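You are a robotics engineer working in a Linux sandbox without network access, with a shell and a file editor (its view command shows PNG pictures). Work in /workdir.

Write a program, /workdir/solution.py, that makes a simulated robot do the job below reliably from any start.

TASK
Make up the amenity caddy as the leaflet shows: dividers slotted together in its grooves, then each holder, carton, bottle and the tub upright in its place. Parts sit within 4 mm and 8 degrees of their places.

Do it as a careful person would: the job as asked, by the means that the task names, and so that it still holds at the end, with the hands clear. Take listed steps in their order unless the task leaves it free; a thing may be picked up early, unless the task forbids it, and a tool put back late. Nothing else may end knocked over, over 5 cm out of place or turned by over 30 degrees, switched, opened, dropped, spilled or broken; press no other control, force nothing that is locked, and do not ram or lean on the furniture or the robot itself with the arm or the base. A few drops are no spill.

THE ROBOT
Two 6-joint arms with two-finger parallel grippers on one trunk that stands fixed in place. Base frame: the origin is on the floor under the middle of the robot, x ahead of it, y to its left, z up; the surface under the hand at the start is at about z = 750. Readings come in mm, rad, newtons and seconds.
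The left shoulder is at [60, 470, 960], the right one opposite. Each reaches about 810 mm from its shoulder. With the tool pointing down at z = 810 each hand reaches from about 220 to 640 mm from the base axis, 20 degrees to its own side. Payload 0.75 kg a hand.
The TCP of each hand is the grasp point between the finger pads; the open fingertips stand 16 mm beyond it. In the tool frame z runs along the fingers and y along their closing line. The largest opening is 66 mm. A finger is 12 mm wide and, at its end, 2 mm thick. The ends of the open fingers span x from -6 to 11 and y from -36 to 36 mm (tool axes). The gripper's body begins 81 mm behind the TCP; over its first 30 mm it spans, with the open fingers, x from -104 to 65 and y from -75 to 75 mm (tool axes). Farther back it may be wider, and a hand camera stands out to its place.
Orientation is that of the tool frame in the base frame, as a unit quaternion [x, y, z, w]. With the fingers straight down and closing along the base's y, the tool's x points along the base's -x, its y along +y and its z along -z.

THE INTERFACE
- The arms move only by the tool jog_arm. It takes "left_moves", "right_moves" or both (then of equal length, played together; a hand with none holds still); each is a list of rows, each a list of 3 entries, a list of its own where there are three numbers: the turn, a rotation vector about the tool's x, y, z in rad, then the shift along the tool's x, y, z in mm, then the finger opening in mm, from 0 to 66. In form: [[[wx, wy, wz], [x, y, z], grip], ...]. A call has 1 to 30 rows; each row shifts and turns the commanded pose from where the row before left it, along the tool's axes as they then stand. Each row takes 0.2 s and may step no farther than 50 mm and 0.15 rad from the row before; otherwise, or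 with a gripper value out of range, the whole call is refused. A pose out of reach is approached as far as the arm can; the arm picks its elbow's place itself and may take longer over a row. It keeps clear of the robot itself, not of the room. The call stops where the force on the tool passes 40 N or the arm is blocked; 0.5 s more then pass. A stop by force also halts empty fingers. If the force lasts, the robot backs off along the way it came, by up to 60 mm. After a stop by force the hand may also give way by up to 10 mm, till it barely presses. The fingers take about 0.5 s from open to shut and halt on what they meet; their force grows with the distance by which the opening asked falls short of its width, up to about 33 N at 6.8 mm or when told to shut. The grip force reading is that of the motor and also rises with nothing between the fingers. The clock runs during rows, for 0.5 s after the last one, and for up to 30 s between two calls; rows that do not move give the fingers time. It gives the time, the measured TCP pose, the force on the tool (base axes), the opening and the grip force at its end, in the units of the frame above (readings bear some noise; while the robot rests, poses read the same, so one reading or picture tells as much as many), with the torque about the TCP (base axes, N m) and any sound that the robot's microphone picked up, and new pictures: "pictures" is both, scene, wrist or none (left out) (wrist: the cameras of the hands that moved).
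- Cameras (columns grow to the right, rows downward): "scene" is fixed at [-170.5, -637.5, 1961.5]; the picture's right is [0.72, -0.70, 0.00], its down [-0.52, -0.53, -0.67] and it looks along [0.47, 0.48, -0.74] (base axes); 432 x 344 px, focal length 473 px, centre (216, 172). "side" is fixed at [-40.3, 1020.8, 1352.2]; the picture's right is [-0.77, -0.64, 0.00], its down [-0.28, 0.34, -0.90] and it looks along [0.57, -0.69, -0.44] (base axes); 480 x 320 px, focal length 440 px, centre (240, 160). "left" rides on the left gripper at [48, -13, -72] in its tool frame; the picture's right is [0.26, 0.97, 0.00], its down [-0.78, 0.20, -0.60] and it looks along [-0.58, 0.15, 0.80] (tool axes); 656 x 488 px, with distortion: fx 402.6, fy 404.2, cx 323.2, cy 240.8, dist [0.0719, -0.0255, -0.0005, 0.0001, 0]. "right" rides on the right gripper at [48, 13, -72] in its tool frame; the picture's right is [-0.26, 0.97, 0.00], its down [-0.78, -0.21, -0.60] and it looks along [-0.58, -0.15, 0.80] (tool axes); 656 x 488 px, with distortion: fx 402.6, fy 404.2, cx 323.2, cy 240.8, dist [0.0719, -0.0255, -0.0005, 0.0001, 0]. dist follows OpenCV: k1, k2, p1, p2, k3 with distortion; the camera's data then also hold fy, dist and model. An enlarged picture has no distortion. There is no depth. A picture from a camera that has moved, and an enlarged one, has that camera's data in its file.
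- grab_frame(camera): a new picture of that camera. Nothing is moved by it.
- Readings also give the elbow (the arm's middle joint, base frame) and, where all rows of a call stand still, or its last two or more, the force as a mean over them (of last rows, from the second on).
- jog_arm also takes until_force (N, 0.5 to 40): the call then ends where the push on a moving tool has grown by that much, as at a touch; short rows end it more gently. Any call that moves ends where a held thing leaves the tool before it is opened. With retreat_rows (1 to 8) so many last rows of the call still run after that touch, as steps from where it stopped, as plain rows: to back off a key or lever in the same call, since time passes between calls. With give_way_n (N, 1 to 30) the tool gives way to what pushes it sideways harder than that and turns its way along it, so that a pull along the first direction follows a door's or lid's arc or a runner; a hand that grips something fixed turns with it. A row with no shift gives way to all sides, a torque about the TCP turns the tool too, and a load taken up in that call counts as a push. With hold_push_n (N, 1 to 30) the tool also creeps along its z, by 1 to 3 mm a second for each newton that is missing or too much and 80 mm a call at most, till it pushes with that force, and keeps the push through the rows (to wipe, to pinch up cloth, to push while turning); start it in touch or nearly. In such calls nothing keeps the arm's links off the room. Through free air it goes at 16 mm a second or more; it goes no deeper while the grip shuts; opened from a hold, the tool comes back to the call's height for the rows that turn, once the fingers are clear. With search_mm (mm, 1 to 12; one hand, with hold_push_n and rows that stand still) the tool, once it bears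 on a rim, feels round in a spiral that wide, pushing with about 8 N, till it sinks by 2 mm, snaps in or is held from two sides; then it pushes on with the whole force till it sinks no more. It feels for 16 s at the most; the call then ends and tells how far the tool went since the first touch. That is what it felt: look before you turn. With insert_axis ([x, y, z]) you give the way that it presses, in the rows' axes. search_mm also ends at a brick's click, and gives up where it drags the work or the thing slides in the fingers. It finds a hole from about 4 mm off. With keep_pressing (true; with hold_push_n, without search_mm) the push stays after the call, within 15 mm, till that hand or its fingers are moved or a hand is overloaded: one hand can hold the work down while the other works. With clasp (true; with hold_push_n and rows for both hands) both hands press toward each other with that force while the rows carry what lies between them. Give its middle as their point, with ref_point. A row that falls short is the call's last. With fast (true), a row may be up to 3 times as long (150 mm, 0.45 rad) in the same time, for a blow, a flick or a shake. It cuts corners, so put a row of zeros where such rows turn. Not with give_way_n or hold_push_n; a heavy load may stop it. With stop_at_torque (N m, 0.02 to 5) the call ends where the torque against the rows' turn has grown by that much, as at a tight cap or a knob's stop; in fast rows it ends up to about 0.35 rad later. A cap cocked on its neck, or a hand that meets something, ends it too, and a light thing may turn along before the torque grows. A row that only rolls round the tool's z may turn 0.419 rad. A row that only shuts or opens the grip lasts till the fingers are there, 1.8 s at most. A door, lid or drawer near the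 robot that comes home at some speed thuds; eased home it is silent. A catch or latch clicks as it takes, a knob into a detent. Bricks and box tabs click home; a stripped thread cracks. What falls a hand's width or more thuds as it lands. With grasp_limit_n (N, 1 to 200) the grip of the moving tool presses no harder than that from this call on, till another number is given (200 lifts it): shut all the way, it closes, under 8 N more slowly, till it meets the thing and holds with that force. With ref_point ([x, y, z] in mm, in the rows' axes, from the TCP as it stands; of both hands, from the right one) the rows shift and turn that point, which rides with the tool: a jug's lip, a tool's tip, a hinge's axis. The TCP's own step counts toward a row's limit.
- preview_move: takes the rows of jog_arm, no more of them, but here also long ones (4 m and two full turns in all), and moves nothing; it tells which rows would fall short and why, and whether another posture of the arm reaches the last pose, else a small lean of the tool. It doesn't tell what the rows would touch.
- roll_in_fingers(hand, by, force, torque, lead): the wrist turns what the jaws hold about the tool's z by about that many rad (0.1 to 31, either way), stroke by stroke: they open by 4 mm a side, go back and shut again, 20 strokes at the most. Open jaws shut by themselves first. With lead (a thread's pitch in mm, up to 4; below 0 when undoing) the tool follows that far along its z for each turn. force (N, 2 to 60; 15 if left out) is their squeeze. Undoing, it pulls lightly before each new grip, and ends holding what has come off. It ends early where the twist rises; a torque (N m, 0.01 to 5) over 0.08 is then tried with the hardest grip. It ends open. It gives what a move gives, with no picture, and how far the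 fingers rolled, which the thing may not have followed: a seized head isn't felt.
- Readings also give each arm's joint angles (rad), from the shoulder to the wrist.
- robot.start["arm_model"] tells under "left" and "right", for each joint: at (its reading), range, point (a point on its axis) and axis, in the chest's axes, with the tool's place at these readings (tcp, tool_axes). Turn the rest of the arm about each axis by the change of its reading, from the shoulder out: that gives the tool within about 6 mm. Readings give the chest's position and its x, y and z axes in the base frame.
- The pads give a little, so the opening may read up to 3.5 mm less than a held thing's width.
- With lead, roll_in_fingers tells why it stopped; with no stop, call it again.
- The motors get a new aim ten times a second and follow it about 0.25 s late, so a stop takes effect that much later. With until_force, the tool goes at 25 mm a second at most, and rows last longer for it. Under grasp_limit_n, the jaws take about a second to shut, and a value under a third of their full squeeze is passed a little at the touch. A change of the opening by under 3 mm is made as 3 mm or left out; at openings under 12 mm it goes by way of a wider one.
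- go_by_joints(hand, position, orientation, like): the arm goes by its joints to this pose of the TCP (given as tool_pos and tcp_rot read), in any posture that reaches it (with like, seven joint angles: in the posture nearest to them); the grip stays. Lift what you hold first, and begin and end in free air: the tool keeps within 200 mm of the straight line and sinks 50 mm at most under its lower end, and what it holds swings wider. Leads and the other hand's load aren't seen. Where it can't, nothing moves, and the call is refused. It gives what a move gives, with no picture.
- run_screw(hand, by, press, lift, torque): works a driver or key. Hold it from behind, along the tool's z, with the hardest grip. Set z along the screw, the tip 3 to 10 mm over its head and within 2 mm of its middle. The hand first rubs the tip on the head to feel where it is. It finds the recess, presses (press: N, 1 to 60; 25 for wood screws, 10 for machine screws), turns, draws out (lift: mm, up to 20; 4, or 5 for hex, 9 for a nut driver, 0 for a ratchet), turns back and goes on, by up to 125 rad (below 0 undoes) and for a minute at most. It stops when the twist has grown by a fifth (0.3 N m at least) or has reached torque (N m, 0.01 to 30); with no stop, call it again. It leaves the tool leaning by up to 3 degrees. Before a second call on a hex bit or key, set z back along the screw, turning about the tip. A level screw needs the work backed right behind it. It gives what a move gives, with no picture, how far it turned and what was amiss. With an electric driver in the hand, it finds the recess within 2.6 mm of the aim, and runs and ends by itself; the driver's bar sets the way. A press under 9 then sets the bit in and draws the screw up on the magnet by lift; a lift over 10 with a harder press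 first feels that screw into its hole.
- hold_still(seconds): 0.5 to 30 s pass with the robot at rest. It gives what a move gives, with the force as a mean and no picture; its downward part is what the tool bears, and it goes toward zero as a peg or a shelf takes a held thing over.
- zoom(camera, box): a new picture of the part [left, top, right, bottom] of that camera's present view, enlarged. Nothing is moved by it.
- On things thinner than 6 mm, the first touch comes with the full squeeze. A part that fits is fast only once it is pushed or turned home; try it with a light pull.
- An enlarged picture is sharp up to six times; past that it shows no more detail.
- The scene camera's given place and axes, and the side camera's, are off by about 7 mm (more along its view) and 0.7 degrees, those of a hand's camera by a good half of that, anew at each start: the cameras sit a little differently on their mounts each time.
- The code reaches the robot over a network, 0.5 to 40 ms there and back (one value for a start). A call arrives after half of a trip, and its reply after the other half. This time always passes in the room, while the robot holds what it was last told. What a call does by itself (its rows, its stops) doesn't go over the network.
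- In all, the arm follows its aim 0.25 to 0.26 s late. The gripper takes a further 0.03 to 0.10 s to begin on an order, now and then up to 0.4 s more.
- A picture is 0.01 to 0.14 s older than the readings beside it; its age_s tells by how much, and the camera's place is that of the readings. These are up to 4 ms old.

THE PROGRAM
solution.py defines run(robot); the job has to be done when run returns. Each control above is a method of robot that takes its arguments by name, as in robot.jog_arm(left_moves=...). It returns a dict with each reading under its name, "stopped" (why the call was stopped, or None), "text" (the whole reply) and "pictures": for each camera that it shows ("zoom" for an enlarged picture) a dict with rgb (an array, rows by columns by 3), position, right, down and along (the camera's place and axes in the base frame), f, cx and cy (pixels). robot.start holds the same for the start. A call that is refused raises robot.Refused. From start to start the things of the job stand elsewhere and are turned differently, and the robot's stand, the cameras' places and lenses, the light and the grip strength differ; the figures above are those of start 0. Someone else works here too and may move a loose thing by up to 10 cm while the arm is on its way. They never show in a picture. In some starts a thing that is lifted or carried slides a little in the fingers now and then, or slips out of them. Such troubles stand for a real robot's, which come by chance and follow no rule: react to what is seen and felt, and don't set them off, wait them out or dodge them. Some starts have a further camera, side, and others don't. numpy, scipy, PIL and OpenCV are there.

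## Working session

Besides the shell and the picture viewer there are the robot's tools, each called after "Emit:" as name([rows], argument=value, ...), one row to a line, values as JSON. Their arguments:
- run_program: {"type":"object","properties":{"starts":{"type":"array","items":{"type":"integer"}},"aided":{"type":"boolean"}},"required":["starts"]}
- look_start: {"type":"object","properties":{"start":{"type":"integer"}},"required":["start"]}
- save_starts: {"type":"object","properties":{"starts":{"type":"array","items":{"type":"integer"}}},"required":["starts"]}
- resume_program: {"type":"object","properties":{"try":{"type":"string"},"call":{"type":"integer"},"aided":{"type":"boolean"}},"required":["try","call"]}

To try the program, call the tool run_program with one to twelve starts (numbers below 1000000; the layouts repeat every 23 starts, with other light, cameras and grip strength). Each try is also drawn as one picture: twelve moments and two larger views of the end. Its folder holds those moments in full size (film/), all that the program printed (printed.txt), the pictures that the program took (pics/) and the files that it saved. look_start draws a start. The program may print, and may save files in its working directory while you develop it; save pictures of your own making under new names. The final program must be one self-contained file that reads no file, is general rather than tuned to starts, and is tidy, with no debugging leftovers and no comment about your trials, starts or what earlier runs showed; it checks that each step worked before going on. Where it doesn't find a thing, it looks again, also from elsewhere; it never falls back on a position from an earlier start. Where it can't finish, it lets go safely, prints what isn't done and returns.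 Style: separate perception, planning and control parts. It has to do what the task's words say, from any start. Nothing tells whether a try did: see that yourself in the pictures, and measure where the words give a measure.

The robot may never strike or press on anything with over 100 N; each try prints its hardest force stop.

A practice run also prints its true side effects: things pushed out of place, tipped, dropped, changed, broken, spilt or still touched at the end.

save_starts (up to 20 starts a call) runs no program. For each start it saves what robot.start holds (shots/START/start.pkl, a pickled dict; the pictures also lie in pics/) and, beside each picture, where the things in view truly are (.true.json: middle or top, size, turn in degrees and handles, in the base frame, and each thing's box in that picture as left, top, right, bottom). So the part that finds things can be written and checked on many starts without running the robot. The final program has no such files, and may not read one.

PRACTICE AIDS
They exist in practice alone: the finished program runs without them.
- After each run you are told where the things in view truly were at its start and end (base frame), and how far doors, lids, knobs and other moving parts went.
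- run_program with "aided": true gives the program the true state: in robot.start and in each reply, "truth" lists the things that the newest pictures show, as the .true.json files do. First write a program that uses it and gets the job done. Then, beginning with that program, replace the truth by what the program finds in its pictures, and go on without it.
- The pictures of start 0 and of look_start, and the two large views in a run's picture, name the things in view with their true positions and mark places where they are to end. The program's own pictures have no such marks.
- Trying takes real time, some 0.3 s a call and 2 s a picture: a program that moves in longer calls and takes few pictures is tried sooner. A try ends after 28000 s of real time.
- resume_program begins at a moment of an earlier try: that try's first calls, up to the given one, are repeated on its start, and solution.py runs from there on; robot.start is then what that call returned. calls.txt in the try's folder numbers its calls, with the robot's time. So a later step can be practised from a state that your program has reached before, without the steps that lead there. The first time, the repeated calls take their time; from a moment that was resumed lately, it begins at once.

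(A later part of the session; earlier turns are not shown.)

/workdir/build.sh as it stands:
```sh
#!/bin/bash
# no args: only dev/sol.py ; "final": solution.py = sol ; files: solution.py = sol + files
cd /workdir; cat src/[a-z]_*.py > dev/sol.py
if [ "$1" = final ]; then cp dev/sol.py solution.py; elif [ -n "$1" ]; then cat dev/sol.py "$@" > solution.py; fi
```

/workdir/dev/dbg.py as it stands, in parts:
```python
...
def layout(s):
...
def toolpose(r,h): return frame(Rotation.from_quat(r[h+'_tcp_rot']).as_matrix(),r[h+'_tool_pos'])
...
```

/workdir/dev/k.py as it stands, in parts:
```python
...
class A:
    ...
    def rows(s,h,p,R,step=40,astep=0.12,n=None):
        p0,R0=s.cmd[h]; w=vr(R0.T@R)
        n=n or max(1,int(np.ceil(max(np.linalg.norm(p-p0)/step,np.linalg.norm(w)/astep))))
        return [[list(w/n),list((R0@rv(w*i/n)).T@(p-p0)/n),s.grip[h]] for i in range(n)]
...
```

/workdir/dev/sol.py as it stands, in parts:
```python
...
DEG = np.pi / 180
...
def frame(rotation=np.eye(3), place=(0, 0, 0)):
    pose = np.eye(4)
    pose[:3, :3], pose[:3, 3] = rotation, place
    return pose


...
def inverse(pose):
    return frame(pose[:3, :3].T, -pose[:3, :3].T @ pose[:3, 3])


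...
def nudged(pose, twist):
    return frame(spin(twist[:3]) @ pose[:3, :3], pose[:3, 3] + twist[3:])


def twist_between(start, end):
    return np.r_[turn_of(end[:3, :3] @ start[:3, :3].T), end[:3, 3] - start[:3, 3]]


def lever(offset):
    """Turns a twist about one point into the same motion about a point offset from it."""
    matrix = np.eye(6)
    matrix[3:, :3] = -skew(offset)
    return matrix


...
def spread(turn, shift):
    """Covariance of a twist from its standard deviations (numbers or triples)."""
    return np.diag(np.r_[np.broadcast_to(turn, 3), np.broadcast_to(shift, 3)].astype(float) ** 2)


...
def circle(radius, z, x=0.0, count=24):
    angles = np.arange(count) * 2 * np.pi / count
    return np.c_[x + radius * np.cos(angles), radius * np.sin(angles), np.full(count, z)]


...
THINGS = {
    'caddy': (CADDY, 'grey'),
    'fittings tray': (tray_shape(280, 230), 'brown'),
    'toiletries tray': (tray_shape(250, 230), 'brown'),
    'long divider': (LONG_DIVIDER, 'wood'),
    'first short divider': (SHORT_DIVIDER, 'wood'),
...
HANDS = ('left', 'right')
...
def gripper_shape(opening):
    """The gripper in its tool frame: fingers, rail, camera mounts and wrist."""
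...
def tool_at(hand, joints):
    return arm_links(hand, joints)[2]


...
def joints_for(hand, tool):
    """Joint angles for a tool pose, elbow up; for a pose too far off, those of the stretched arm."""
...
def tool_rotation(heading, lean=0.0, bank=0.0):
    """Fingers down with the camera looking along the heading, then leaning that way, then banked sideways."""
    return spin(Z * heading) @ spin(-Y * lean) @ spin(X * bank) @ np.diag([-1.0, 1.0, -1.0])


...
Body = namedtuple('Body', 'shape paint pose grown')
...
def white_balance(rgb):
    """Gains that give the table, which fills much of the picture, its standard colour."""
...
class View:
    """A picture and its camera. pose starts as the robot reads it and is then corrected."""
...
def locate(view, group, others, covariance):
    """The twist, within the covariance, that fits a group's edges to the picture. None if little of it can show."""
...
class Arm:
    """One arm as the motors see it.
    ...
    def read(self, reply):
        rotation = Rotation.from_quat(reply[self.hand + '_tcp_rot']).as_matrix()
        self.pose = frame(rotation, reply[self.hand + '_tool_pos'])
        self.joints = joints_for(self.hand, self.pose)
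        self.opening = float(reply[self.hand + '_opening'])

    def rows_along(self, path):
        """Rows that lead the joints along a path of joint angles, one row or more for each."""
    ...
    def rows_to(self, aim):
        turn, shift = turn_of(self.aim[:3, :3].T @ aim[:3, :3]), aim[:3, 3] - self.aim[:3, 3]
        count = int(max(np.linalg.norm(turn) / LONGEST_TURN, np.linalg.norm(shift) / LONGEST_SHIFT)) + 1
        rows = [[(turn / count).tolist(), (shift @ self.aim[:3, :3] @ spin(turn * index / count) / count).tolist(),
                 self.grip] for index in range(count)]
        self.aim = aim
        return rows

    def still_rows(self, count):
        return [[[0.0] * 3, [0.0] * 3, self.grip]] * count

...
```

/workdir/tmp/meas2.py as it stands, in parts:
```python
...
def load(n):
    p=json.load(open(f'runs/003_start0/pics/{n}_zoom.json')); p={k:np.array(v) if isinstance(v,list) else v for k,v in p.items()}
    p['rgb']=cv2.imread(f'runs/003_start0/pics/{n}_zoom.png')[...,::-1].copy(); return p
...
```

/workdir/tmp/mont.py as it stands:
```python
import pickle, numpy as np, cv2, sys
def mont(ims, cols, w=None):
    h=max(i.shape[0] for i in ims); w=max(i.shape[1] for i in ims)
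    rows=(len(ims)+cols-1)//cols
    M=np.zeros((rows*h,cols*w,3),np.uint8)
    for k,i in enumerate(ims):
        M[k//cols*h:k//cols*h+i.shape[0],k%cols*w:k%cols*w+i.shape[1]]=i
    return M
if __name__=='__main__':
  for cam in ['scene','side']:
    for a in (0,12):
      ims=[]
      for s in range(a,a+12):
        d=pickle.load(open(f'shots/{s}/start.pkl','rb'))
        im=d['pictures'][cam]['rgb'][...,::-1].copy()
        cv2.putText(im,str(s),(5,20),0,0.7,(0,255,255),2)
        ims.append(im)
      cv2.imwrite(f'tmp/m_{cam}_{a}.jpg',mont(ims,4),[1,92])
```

```bash
cd /workdir; cat > tmp/x1a.py <<'E'
import sys; sys.path.insert(0,'dev')
from dbg import *
for s in(0,3,21):
    D=pickle.load(open(f'runs/008_start{s}/x1.pkl','rb')); log=D['log']
    for h in HANDS:
        E={}
        for k,l in enumerate(log):
            e=twist_between(l['T'][h],toolpose(l['r'],h)); E.setdefault(l['tag'],[]).append(e*np.r_[[57.3]*3,[1]*3])
            if s==0 and h=='left' and k<17:
                q=joints_for(h,toolpose(l['r'],h)); qt=joints_for(h,l['T'][h]); qa=joints_for(h,l['aim'][h])
                np.set_printoptions(precision=1);print(f"{l['tag']:6}want",1e3*(qt-l['q0'][h]),'did',1e3*(q-l['q0'][h]),'lag',1e3*(qa-q));np.set_printoptions(precision=2)
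        print(s,h,'band',1e3*log[-1]['band'][h].T.ravel())
        for t,e in E.items():
            if t!='fix2': print('   ',t,np.sqrt((np.array(e)**2).mean(0)))
E
python tmp/x1a.py
```

```text
far   want [ 156.1   -7.1  452.3  -37.  -627.6 1134.3] did [ 156.5    0.6  455.8  -42.3 -629.  1135.3] lag [ 2.6 -7.7  4.5  2.3 -3.5  2. ]
fix   want [-0.4 -7.7 -3.5  5.3  1.5 -1. ] did [  0.2  -0.7 -10.    8.4   8.5  -4.1] lag [ -3.9 -25.   -4.5   4.3  -0.8  -0.8]
fix2  want [-0.6 -7.   6.5 -3.1 -7.   3. ] did [-0.9 -3.2  1.3 -0.6 -4.3  3.9] lag [ -3.6 -28.7   9.7  -0.4  -6.4   1.2]
small want [ 0.  -9.4 11.4 -4.   1.  -2.4] did [ -0.1 -15.2  16.8  -8.1   0.6   3.7] lag [ -0.4 -22.1   2.6   5.   -0.4  -7.1]
fix   want [ 0.1  5.8 -5.4  4.1  0.4 -6.1] did [ 3.8  3.3 -0.1 -1.2 -1.1  1.7] lag [ -1.1  16.3 -11.   10.    0.9 -12.1]
small want [ -0.8   8.8 -10.5   3.1  -6.9   0.6] did [ -0.4  14.2 -15.4   8.1  -2.9   3. ] lag [-4.3 10.9 -4.6  2.6 -9.  -1.9]
fix   want [-0.4 -5.4  4.9 -5.  -4.  -2.4] did [-0.4 -2.9  0.4 -4.8 -3.2 -4.4] lag [ -4.1 -28.7   9.9   2.1  -8.2  -5.5]
small want [ -1.6 -15.1  23.8  -1.4 -21.3   0. ] did [ -0.4 -18.5  24.   -1.4 -24.6   1.8] lag [ -5.2 -25.    8.1   2.2  -4.4  -5.3]
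fix   want [-1.1  3.4 -0.3 -0.   3.2 -1.8] did [-1.4  3.6 -0.5  0.8  3.3 -2.7] lag [-4.2 13.1 -5.2  3.1  0.1 -5.8]
small want [ -5.4  12.8 -17.2   9.9  12.9 -11.4] did [ -5.1  12.5 -13.7   8.4   9.   -9.3] lag [-4.7 13.4 -8.7  7.   4.1 -8.6]
fix   want [-0.3  0.3 -3.4  1.4  3.9 -2.1] did [-0.2 -0.3  0.2  0.   0.1 -0.2] lag [ -4.6  14.  -11.    7.6   5.8  -9. ]
small want [ 4.6 -1.5 -2.8 -5.1 18.8  4.2] did [ 6.4 -0.7 -7.3 -9.1 25.1  9.2] lag [ -1.4 -25.6  -4.6   6.6  -2.8  -5.8]
fix   want [-1.8 -0.8  4.5  3.9 -6.3 -5. ] did [ -1.6  -2.7   8.7   1.4 -10.   -2. ] lag [ -5.  -23.6   3.8   9.8  -2.7 -11.4]
small want [-1.7  0.4 -1.4  1.6 -1.7  2.9] did [-1.6  4.1 -3.1  5.3 -3.6  5. ] lag [-4.9 11.  -5.7  4.6 -2.4 -5.7]
fix   want [-0.1 -3.7  1.7 -3.7  1.9 -2. ] did [-0.4 -5.8  5.5 -3.5  5.3 -5.1] lag [ -4.5 -23.1   1.6   3.9  -1.5  -6.6]
small want [  5.4  11.5 -13.3  -5.8  -4.6   4. ] did [  3.5   9.8 -11.8  -5.5  -3.4  -1. ] lag [ 1.3 14.  -9.   3.7 -5.4  1.1]
fix   want [ 1.9  1.7 -1.5 -0.3 -1.2  5. ] did [ 0.7  0.5 -0.8 -1.8 -2.1  1.6] lag [ 1.4 15.  -9.2  5.4 -3.8  1.2]
0 left band [-1.29 -0.66 -1.85  3.7   2.21 -4.46  2.36 17.05  5.13  2.05  2.69  3.43]
    far [0.18 0.31 0.21 0.72 0.39 2.49]
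    fix [0.17 0.14 0.14 0.53 0.63 0.73]
    small [0.18 0.15 0.14 0.69 0.59 0.99]
    up [0.13 0.31 0.17 0.77 0.64 1.56]
    down [0.22 0.21 0.26 0.49 0.58 0.43]
0 right band [-0.83 -9.04  1.19  3.46 -1.7  -2.91  2.4  20.27  9.96  2.19  3.6   4.45]
    far [0.24 0.28 0.32 1.06 0.44 2.62]
    fix [0.22 0.13 0.12 0.46 0.66 0.9 ]
    small [0.21 0.19 0.18 0.72 0.85 0.9 ]
    up [0.21 0.17 0.14 0.64 0.57 1.36]
    down [0.21 0.08 0.14 0.61 0.81 1.32]
3 left band [ 2.13  3.2  -0.38  1.01  1.79  0.24  1.83 14.94  2.58  1.81  4.83  2.95]
    far [0.27 0.44 0.25 1.38 1.6  2.78]
    fix [0.2  0.22 0.14 0.72 0.62 1.05]
    small [0.21 0.15 0.16 0.79 0.76 1.24]
    up [0.1  0.09 0.12 1.05 0.99 0.4 ]
    down [0.14 0.11 0.13 0.73 0.75 0.79]
3 right band [-3.51 -6.9  -5.6   4.45 -2.48 -5.97  2.42 20.24  7.81  1.61  3.84  2.73]
    far [0.34 0.29 0.16 1.41 1.84 3.6 ]
    fix [0.15 0.19 0.15 0.5  0.7  1.46]
    small [0.19 0.17 0.16 0.89 0.92 1.34]
    up [0.01 0.08 0.07 1.12 1.3  1.15]
    down [0.14 0.12 0.14 1.44 0.92 1.25]
21 left band [ 0.67 -0.15 -4.17  0.43  1.17  3.41  2.28 18.43  4.98  2.84  1.5   2.88]
    far [0.25 0.35 0.14 1.12 1.06 2.43]
    fix [0.15 0.19 0.16 0.79 0.7  1.85]
    small [0.18 0.17 0.11 0.64 0.5  1.02]
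    up [0.17 0.18 0.19 0.57 0.45 1.  ]
    down [0.09 0.21 0.1  0.31 0.68 1.01]
21 right band [ -0.89 -19.3   -8.23  10.43  -3.92  -7.32   2.43  19.9   10.01   2.67   4.68   2.52]
    far [0.7  0.33 0.2  0.82 1.43 5.46]
    fix [0.22 0.16 0.16 0.56 0.8  1.2 ]
    small [0.17 0.17 0.16 0.61 0.53 0.48]
    up [0.13 0.12 0.21 1.04 0.83 0.93]
    down [0.15 0.16 0.09 0.54 0.33 1.09]
```

```bash
cd /workdir; cat > tmp/x1b.py <<'E'
import sys; sys.path.insert(0,'dev')
from dbg import *
for s in(0,21):
    D=pickle.load(open(f'runs/008_start{s}/x1.pkl','rb')); log=D['log']; P=layout(s)
    for h in HANDS:
        g=white_balance(D['start']['pictures'][h]['rgb']); prev=None; print(s,h)
        for k,l in enumerate(log):
            if h not in l['r']['pictures']: continue
            v=View(l['r']['pictures'][h],g); T=toolpose(l['r'],h)
            G=[Body(*THINGS[n],P[n],0) for n in('caddy',)]; O=[Body(*THINGS[n],P[n],0) for n in P if n!='caddy']
            Lv=lever(P['caddy'][:3,3]-T[:3,3]); C=Lv@spread(2.5*DEG,7)@Lv.T
            m=locate(v,G,[Body(gripper_shape(66),'black',T,6)],C); Dm=P['caddy']@inverse(nudged(P['caddy'],m.twist))
            e=twist_between(T,Dm@T); q=joints_for(h,T); raw=np.delete(l['r'][h+'_joint angles'],2)*np.array([-1 if h=='left' else 1,1,1]*2)[[0,1,2,3,4,0]]
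            np.set_printoptions(precision=2); a=f"{l['tag']:5} q{m.quality:.2f} {e[:3]/DEG} {e[3:]} way {l['way'][h].astype(int)}"
            np.set_printoptions(precision=0); print(a, 1e3*(raw-q))
E
python tmp/x1b.py | head -66
```

```text
0 left
far   q0.93 [ 2.49 -0.93  0.5 ] [ 3.23  6.3  -6.9 ] way [ 1  0  1 -1 -1  1] [ 1.  1. -2. -1.  2.  2.]
fix2  q0.92 [ 2.46 -0.93  0.53] [ 3.35  6.32 -7.36] way [-1 -1  1 -1 -1  1] [ 1.  2. -2.  1.  3.  1.]
fix   q0.92 [ 2.44 -0.94  0.49] [ 3.45  6.22 -7.27] way [ 1  1 -1  1  1 -1] [-1.  1. -2.  1.  2. -1.]
fix   q0.92 [ 2.43 -0.87  0.52] [ 3.17  6.24 -7.18] way [-1 -1  1 -1 -1 -1] [-1.  1. -2. -2.  1.  2.]
fix   q0.92 [ 2.4  -0.85  0.52] [ 3.11  6.34 -6.88] way [-1  1 -1  0  1 -1] [ 0.  2. -1. -1.  1.  1.]
fix   q0.93 [ 2.42 -0.92  0.51] [ 3.61  6.11 -7.11] way [-1  1 -1  1  1 -1] [-1.  1. -2.  1.  1.  0.]
fix   q0.93 [ 2.46 -0.95  0.52] [ 3.55  6.04 -6.99] way [-1 -1  1  1 -1 -1] [ 1.  2. -1. -0.  1.  1.]
fix   q0.93 [ 2.48 -0.89  0.54] [ 3.47  5.95 -7.26] way [-1 -1  1 -1  1 -1] [ 1.  3. -4.  0.  1.  0.]
fix   q0.92 [ 2.47 -0.9   0.53] [ 3.21  6.02 -7.12] way [ 1  1 -1 -1 -1  1] [-1.  1. -2.  1.  2. -0.]
fix   q0.92 [ 2.4  -0.91  0.45] [ 3.05  5.94 -7.49] way [ 1 -1  1 -1 -1  1] [-0.  1. -1.  3.  1. -1.]
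down  q0.92 [ 2.43 -0.95  0.61] [ 3.49  6.41 -7.18] way [-1  1  1  1 -1 -1] [ 0.  2. -3. -0.  3. -0.]
down  q0.93 [ 2.52 -0.9   0.56] [ 3.28  6.14 -6.86] way [ 1  1  1 -1 -1  1] [-0.  2. -1. -2.  2.  2.]
down  q0.93 [ 2.44 -0.98  0.59] [ 3.46  6.57 -7.58] way [-1  1  1 -1 -1  1] [-0.  1. -3. -0.  2.  1.]
down  q0.93 [ 2.48 -0.92  0.58] [ 3.41  6.22 -6.84] way [-1  1  1  1 -1  1] [ 0.  1. -1.  0.  0.  1.]
down  q0.92 [ 2.44 -0.94  0.64] [ 3.54  6.08 -7.12] way [ 1  1  1 -1 -1  1] [ 1.  1. -3. -1.  2.  3.]
down  q0.90 [ 2.42 -0.96  0.52] [ 3.43  5.89 -7.07] way [ 1  1  1 -1 -1  1] [ 0.  1. -2. -1. -1.  2.]
fix   q0.94 [ 2.35 -0.61  0.28] [ 3.77  6.23 -7.78] way [-1  1 -1  1 -1 -1] [ 1.  2. -2.  0.  2.  2.]
fix   q0.94 [ 2.63 -1.04  0.94] [ 3.   6.1 -6.3] way [-1 -1 -1  1  1 -1] [ 1.  2. -3. -1.  3.  1.]
fix   q0.94 [ 2.84 -1.54  0.79] [ 4.91  6.   -6.23] way [ 1  1 -1  1  1  1] [ 0.  1. -2. -1.  0. -1.]
fix   q0.95 [ 2.29 -0.96  0.57] [ 5.4   6.79 -6.47] way [-1  1 -1  1  1 -1] [ 0.  1. -3.  1.  2. -1.]
0 right
far   q0.87 [ 0.24 -1.69 -0.63] [ 1.45 -0.77 -6.67] way [ 1  1 -1  1 -1 -1] [ 1. -0. -1. -2. -0. -0.]
fix2  q0.88 [ 0.21 -1.68 -0.65] [ 1.45 -0.86 -6.67] way [-1 -1 -1  1  1 -1] [-1.  3. -2.  1.  2. -2.]
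fix   q0.88 [ 0.23 -1.68 -0.64] [ 1.21 -0.79 -6.57] way [-1  1  1  1 -1 -1] [-0.  3. -2.  0.  0.  1.]
fix   q0.87 [ 0.23 -1.7  -0.67] [ 1.61 -0.67 -6.68] way [ 1 -1 -1  1 -1  1] [ 1.  3. -3. -2.  2. -1.]
fix   q0.88 [ 0.23 -1.68 -0.66] [ 1.35 -0.69 -6.52] way [-1  1  1 -1  1  1] [ 0.  1. -2.  0.  1. -0.]
fix   q0.88 [ 0.23 -1.7  -0.64] [ 1.36 -0.68 -6.33] way [-1 -1  1 -1 -1  1] [-1.  3. -3.  1.  3. -4.]
fix   q0.89 [ 0.23 -1.68 -0.64] [ 1.31 -0.61 -6.8 ] way [ 1  1 -1 -1 -1  1] [-0.  1. -3.  1.  1. -1.]
fix   q0.88 [ 0.22 -1.68 -0.66] [ 1.38 -0.55 -6.8 ] way [ 0  1 -1  1  1  1] [ 1.  1. -1.  0.  0. -1.]
fix   q0.88 [ 0.21 -1.71 -0.65] [ 1.59 -0.98 -6.64] way [ 1 -1 -1 -1  1 -1] [-0.  1. -2.  1.  2. -2.]
fix   q0.88 [ 0.24 -1.7  -0.64] [ 1.42 -0.74 -6.43] way [-1  1 -1  1 -1 -1] [-0.  2. -3. -1.  2. -0.]
down  q0.88 [ 0.26 -1.72 -0.7 ] [ 1.57 -0.77 -6.71] way [ 1  1  1 -1 -1 -1] [ 0.  1. -2. -0.  1.  0.]
down  q0.88 [ 0.24 -1.68 -0.65] [ 1.51 -0.62 -6.61] way [ 1  1  1  1 -1  0] [-1.  2. -1. -0. -1. -0.]
down  q0.86 [ 0.22 -1.73 -0.7 ] [ 1.32 -0.78 -6.22] way [-1  1  1 -1 -1 -1] [ 0.  2. -4. -1.  3. -0.]
down  q0.88 [ 0.26 -1.66 -0.83] [ 1.58 -0.53 -6.48] way [ 0  1  1  1 -1 -1] [ 0.  1. -3. -1.  3.  1.]
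down  q0.87 [ 0.21 -1.7  -0.69] [ 1.49 -0.79 -6.41] way [ 0  1  1  1 -1 -1] [ 0.  3. -3.  0.  2.  0.]
down  q0.87 [ 0.26 -1.69 -0.67] [ 1.37 -0.71 -6.13] way [ 1  1  1  1 -1 -1] [ 0.  3. -4. -1.  4. -0.]
fix   q0.88 [ 0.11 -1.9  -0.71] [ 0.9  -2.16 -6.33] way [ 1 -1 -1 -1  1  1] [-1.  3. -5.  0.  3. -0.]
fix   q0.95 [ 0.47 -1.79 -0.55] [ 1.71 -0.39 -5.06] way [ 0  1  1  1 -1 -1] [ 1.  1. -2. -3.  1. -1.]
fix   q0.84 [-0.15 -1.5  -0.94] [ 0.41 -1.56 -6.32] way [-1  1 -1  1  1  1] [ 0.  3. -4. -0.  4. -3.]
fix   q0.96 [ 0.32 -1.81 -0.68] [ 1.11 -0.91 -7.45] way [ 1 -1  1 -1 -1  1] [ 0.  2. -3. -1.  1.  1.]
21 left
far   q0.96 [ 0.21 -0.66  1.88] [-4.58  3.6  -2.89] way [ 1  1  1 -1 -1  1] [ 0.  1. -3.  0.  0. -1.]
fix2  q0.96 [ 0.15 -0.69  1.9 ] [-4.45  3.91 -2.82] way [-1 -1  1 -1  1 -1] [ 0.  3. -4.  1.  3. -0.]
fix   q0.96 [ 0.16 -0.69  1.88] [-4.48  3.81 -3.09] way [-1 -1  1  1  1 -1] [-0.  3. -4.  0.  1. -1.]
fix   q0.96 [ 0.12 -0.64  1.87] [-4.54  4.   -3.21] way [-1  1  1 -1  0  1] [ 0.  2. -1.  1.  0. -1.]
fix   q0.96 [ 0.12 -0.63  1.85] [-4.69  3.86 -3.14] way [ 1 -1  1  1 -1  1] [ 0.  1. -1.  2. -1.  1.]
fix   q0.96 [ 0.14 -0.65  1.88] [-4.67  3.71 -2.86] way [ 1 -1  1 -1 -1  1] [ 1.  2. -2. -0.  1.  1.]
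fix   q0.96 [ 0.17 -0.69  1.89] [-4.55  3.74 -3.07] way [ 1 -1  0  1 -1 -1] [ 1.  2. -1. -0. -2.  0.]
fix   q0.96 [ 0.16 -0.66  1.89] [-4.63  3.84 -3.03] way [ 1  1 -1 -1  1 -1] [ 0.  1. -1.  0.  0.  2.]
fix   q0.96 [ 0.18 -0.63  1.87] [-4.62  4.1  -2.85] way [-1 -1  1 -1 -1 -1] [ 1.  1. -2.  0.  1.  2.]
fix   q0.96 [ 0.14 -0.71  1.89] [-4.41  3.99 -3.25] way [-1  1 -1  1  1 -1] [-0.  2. -3.  3.  4. -1.]
down  q0.96 [ 0.17 -0.68  1.93] [-4.6   3.68 -2.76] way [-1  1  1  1 -1 -1] [ 0.  2. -2. -1.  1.  1.]
down  q0.96 [ 0.15 -0.67  1.87] [-4.53  3.8  -3.02] way [-1  1  1 -1 -1 -1] [ 1.  2. -3.  1. -1. -0.]
down  q0.96 [ 0.22 -0.66  1.97] [-4.64  3.91 -2.95] way [ 1  1  1 -1 -1  1] [-0.  2. -2. -0. -0. -1.]
down  q0.96 [ 0.18 -0.68  1.9 ] [-4.55  3.84 -2.91] way [-1  1  1  1 -1 -1] [ 0.  2. -3.  1.  5.  1.]
down  q0.95 [ 0.19 -0.67  1.93] [-4.28  3.78 -2.96] way [ 1  1  1 -1 -1  1] [ 0.  2. -1. -2. -0.  3.]
down  q0.95 [ 0.14 -0.68  1.87] [-4.76  3.77 -3.16] way [-1  1  1 -1 -1  1] [-0.  1. -2. -1.  0.  2.]
fix   q0.98 [ 0.14 -0.52  1.81] [-4.55  3.67 -3.45] way [ 1  1 -1  1  1  1] [ 0.  1. -3. -1.  2.  1.]
fix   q0.95 [ 0.43 -0.76  2.16] [-3.67  4.25 -2.16] way [-1 -1 -1  1  1 -1] [-0.  2. -5. -0.  4.  2.]
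fix   q0.98 [ 0.38 -1.09  2.03] [-2.59  6.32 -2.5 ] way [ 1 -1 -1 -1  1  1] [ 0.  1. -2.  1.  2.  1.]
fix   q0.96 [-0.08 -0.86  1.81] [-3.88  4.49 -3.44] way [ 1  1 -1 -1  1  1] [-0.  1. -1. -0. -1.  2.]
21 right
far   q0.84 [-0.34 -0.97  1.66] [  4.12   6.78 -10.34] way [ 1  1 -1  0 -1  1] [ 0.  3. -4. -2.  3. -0.]
fix2  q0.84 [-0.36 -1.02  1.66] [  4.32   7.17 -10.25] way [-1 -1 -1  1  1  1] [-1.  3. -5. -1.  3. -2.]
```

```bash
cd /workdir
cat > dev/x2.py <<'E'

import pickle, time
def run(robot):
    arms={h:Arm(h,robot.start) for h in HANDS}; log=[]
    def send(rows,tag):
        n=max(map(len,rows.values()))
        for h in rows: rows[h]+=arms[h].still_rows(n-len(rows[h]))
        r=robot.jog_arm(**{h+'_moves':x for h,x in rows.items()}); note(r,tag)
    def note(r,tag):
        for a in arms.values(): a.read(r)
        log.append(dict(tag=tag,t=r['time_s'],q={h:a.joints for h,a in arms.items()},aim={h:joints_for(h,a.aim) for h,a in arms.items()},F={h:np.r_[r[h+'_force'],r[h+'_torque']] for h in HANDS}))
    base={'left':frame(tool_rotation(-55*DEG,10*DEG),(330,130,880)),'right':frame(tool_rotation(55*DEG,10*DEG),(330,-110,920))}
    q0={h:joints_for(h,b) for h,b in base.items()}
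    send({h:a.rows_along(a.joints+np.outer(np.arange(1,15)/14,q0[h]-a.joints)) for h,a in arms.items()},'go')
    for i in range(14): note(robot.hold_still(seconds=.5 if i<8 else 3),'hold')
    S=np.array([9,30,18,9,12,9])/1e3
    for u in np.r_[np.linspace(0,1,11),np.linspace(1,-1,25),np.linspace(-1,1,25)]:
        send({h:a.rows_to(tool_at(h,q0[h]+u*S*(1,-1,1,1,1,1))) for h,a in arms.items()},'stair')
    for i in range(10): note(robot.hold_still(seconds=.5 if i<6 else 3),'hold')
    for u in (-1,1,-1,1,-1,1):
        send({h:a.rows_to(tool_at(h,q0[h]+u*S*(1,-1,1,1,1,1))) for h,a in arms.items()},'jump')
        for i in range(3): note(robot.hold_still(seconds=.5),'hold')
    pickle.dump(log,open('x2.pkl','wb'))
E
./build.sh dev/x2.py; cat > tmp/plot.py <<'E'
import cv2,numpy as np
def plot(series,w=640,h=260,title=''):
    im=np.full((h,w,3),255,'u1'); xs=np.concatenate([s[0] for s in series]); ys=np.concatenate([s[1] for s in series])
    x0,x1,y0,y1=xs.min(),xs.max(),ys.min(),ys.max()
    for k,(x,y) in enumerate(series):
        p=np.c_[10+(x-x0)/(x1-x0)*(w-20),h-10-(y-y0)/(y1-y0+1e-9)*(h-35)].astype(int); c=[(200,0,0),(0,0,220),(0,150,0),(0,0,0)][k%4]
        cv2.polylines(im,[p],False,c,1,cv2.LINE_AA)
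        for q in p: cv2.circle(im,tuple(q),2,c,-1)
    cv2.putText(im,f'{title} x {x0:.1f}..{x1:.1f} y {y0:.1f}..{y1:.1f}',(5,15),0,.5,(0,0,0)); return im
E
```

```text
(no output)
```

Emit:
run_program(starts=[0])

```text
start 0: the program ran to its end; ended at 122 s after 110 calls; force stops 0; side effects: none; picture: runs/009_start0/film.png
truly, at the start (base frame, mm): amenity caddy middle [527.0, -12.0, 772.0], turned -96.0 degrees; long divider middle [462.0, 290.0, 772.0], turned -90.0 degrees; short divider middle [402.0, 358.0, 772.0], turned -90.0 degrees; short divider middle [402.0, 222.0, 772.0], turned -90.0 degrees; bottle holder middle [542.0, 350.0, 779.0], turned -90.0 degrees; bottle holder middle [526.0, 237.0, 779.0], turned 66.0 degrees; orange shampoo bottle middle [557.0, -324.0, 802.0], turned -89.0 degrees; white conditioner bottle middle [554.0, -208.0, 802.0], turned -89.0 degrees; green shower gel bottle middle [559.0, -382.0, 802.0], turned -89.0 degrees; pink lotion bottle middle [556.0, -266.0, 802.0], turned -89.0 degrees; blue dental kit carton middle [420.0, -353.0, 789.0], turned -89.0 degrees; yellow shower cap carton middle [417.0, -243.0, 789.0], turned -89.0 degrees; purple soap carton middle [485.0, -237.0, 786.0], turned -89.0 degrees; teal cotton pad tub middle [492.0, -323.0, 792.0], turned 68.0 degrees; toiletries tray middle [487.0, -296.0, 755.0], turned -89.0 degrees; fittings tray middle [480.0, 290.0, 759.0], turned -90.0 degrees
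truly, at the end (base frame, mm): amenity caddy middle [527.0, -12.0, 772.0], turned -96.0 degrees; long divider middle [462.0, 290.0, 772.0], turned -90.0 degrees; short divider middle [402.0, 358.0, 772.0], turned -90.0 degrees; short divider middle [402.0, 222.0, 772.0], turned -90.0 degrees; bottle holder middle [542.0, 350.0, 779.0], turned -90.0 degrees; bottle holder middle [526.0, 237.0, 779.0], turned 66.0 degrees; orange shampoo bottle middle [557.0, -324.0, 802.0], turned -89.0 degrees; white conditioner bottle middle [554.0, -208.0, 802.0], turned -89.0 degrees; green shower gel bottle middle [559.0, -382.0, 802.0], turned -89.0 degrees; pink lotion bottle middle [556.0, -266.0, 802.0], turned -89.0 degrees; blue dental kit carton middle [420.0, -353.0, 789.0], turned -89.0 degrees; yellow shower cap carton middle [417.0, -243.0, 789.0], turned -89.0 degrees; purple soap carton middle [485.0, -237.0, 786.0], turned -89.0 degrees; teal cotton pad tub middle [492.0, -323.0, 792.0], turned 68.0 degrees; fittings tray middle [480.0, 290.0, 759.0], turned -90.0 degrees; toiletries tray middle [487.0, -296.0, 755.0], turned -89.0 degrees
```

```bash
cd /workdir; python - <<'E'
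import sys; sys.path.insert(0,'dev')
from dbg import *
from plot import plot
L=pickle.load(open('runs/009_start0/x2.pkl','rb')); t=np.array([l['t'] for l in L]); ims=[]
for j in range(6):
  for h in HANDS:
    q=np.array([l['q'][h][j] for l in L])*1e3; a=np.array([l['aim'][h][j] for l in L])*1e3; m=a[15]
    ims.append(plot([(t,a-m),(t,q-m)],900,230,f'{h} q{j}'))
cv2.imwrite('tmp/a.png',mont(ims,2))
E
```

```text
(no output)
```

View /workdir/tmp/a.png

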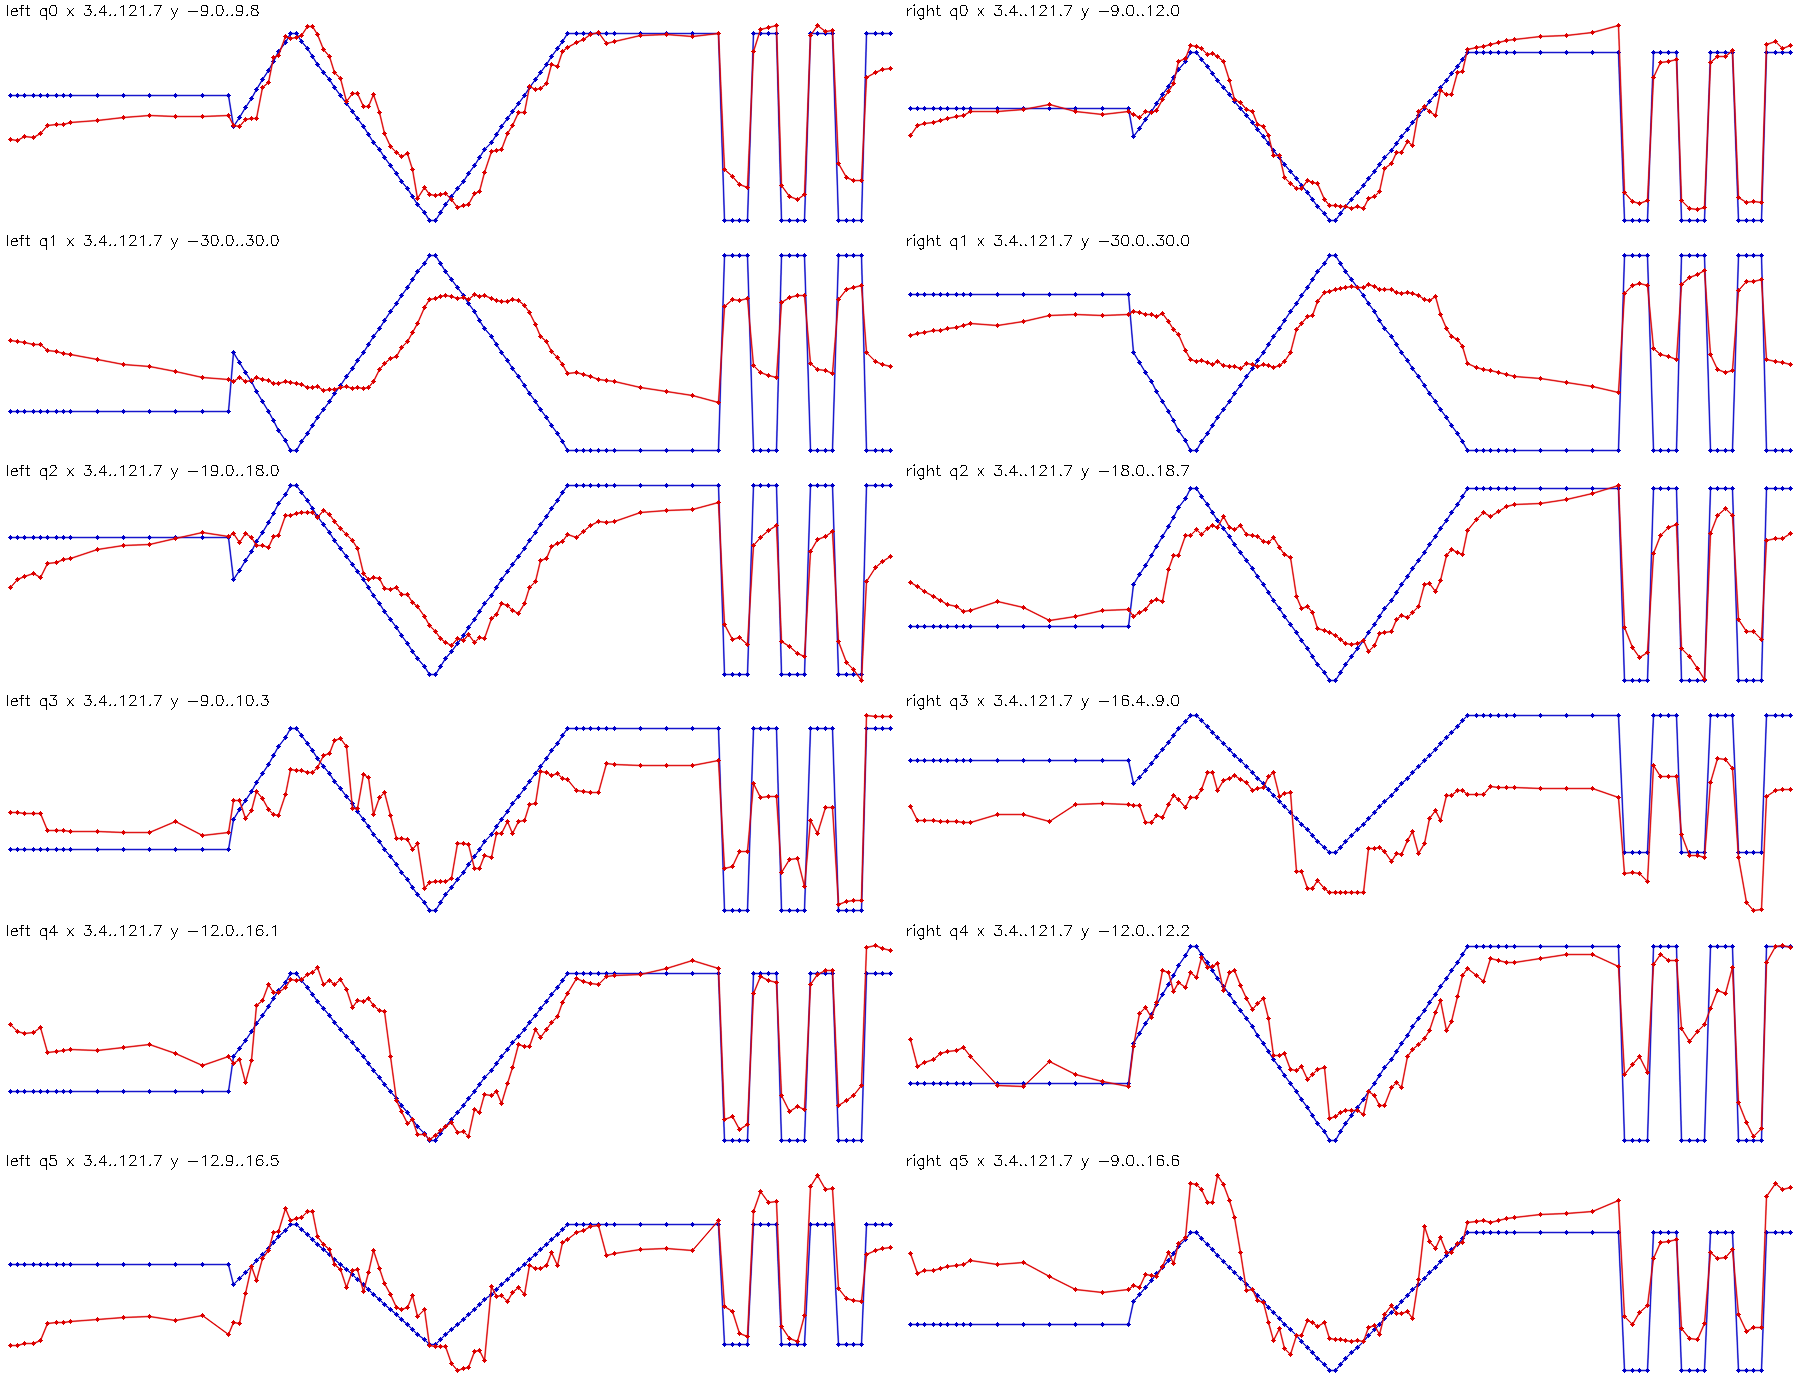

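```bash
cd /workdir; python - <<'E'
import sys; sys.path.insert(0,'dev')
from dbg import *
for s in(0,21):
  D=pickle.load(open(f'runs/008_start{s}/x1.pkl','rb')); log=D['log']
  for h in HANDS:
    M=[inverse(toolpose(l['r'],h))@View(l['r']['pictures'][h],np.ones(3,'f')).pose for l in log if h in l['r']['pictures']]
    e=np.array([twist_between(M[0],m) for m in M])*np.r_[[1e3]*3,[1]*3]; print(s,h,M[0][:3,3],e.std(0))
E
```

```text
0 left [ 48.3  -11.99 -73.1 ] [0.94 0.53 0.75 0.19 0.14 0.15]
0 right [ 47.36  13.54 -72.77] [0.62 0.73 1.04 0.12 0.15 0.13]
21 left [ 48.02 -13.56 -73.12] [0.73 0.87 0.64 0.11 0.15 0.18]
21 right [ 48.94  12.03 -72.97] [0.67 0.78 0.65 0.2  0.18 0.14]
```

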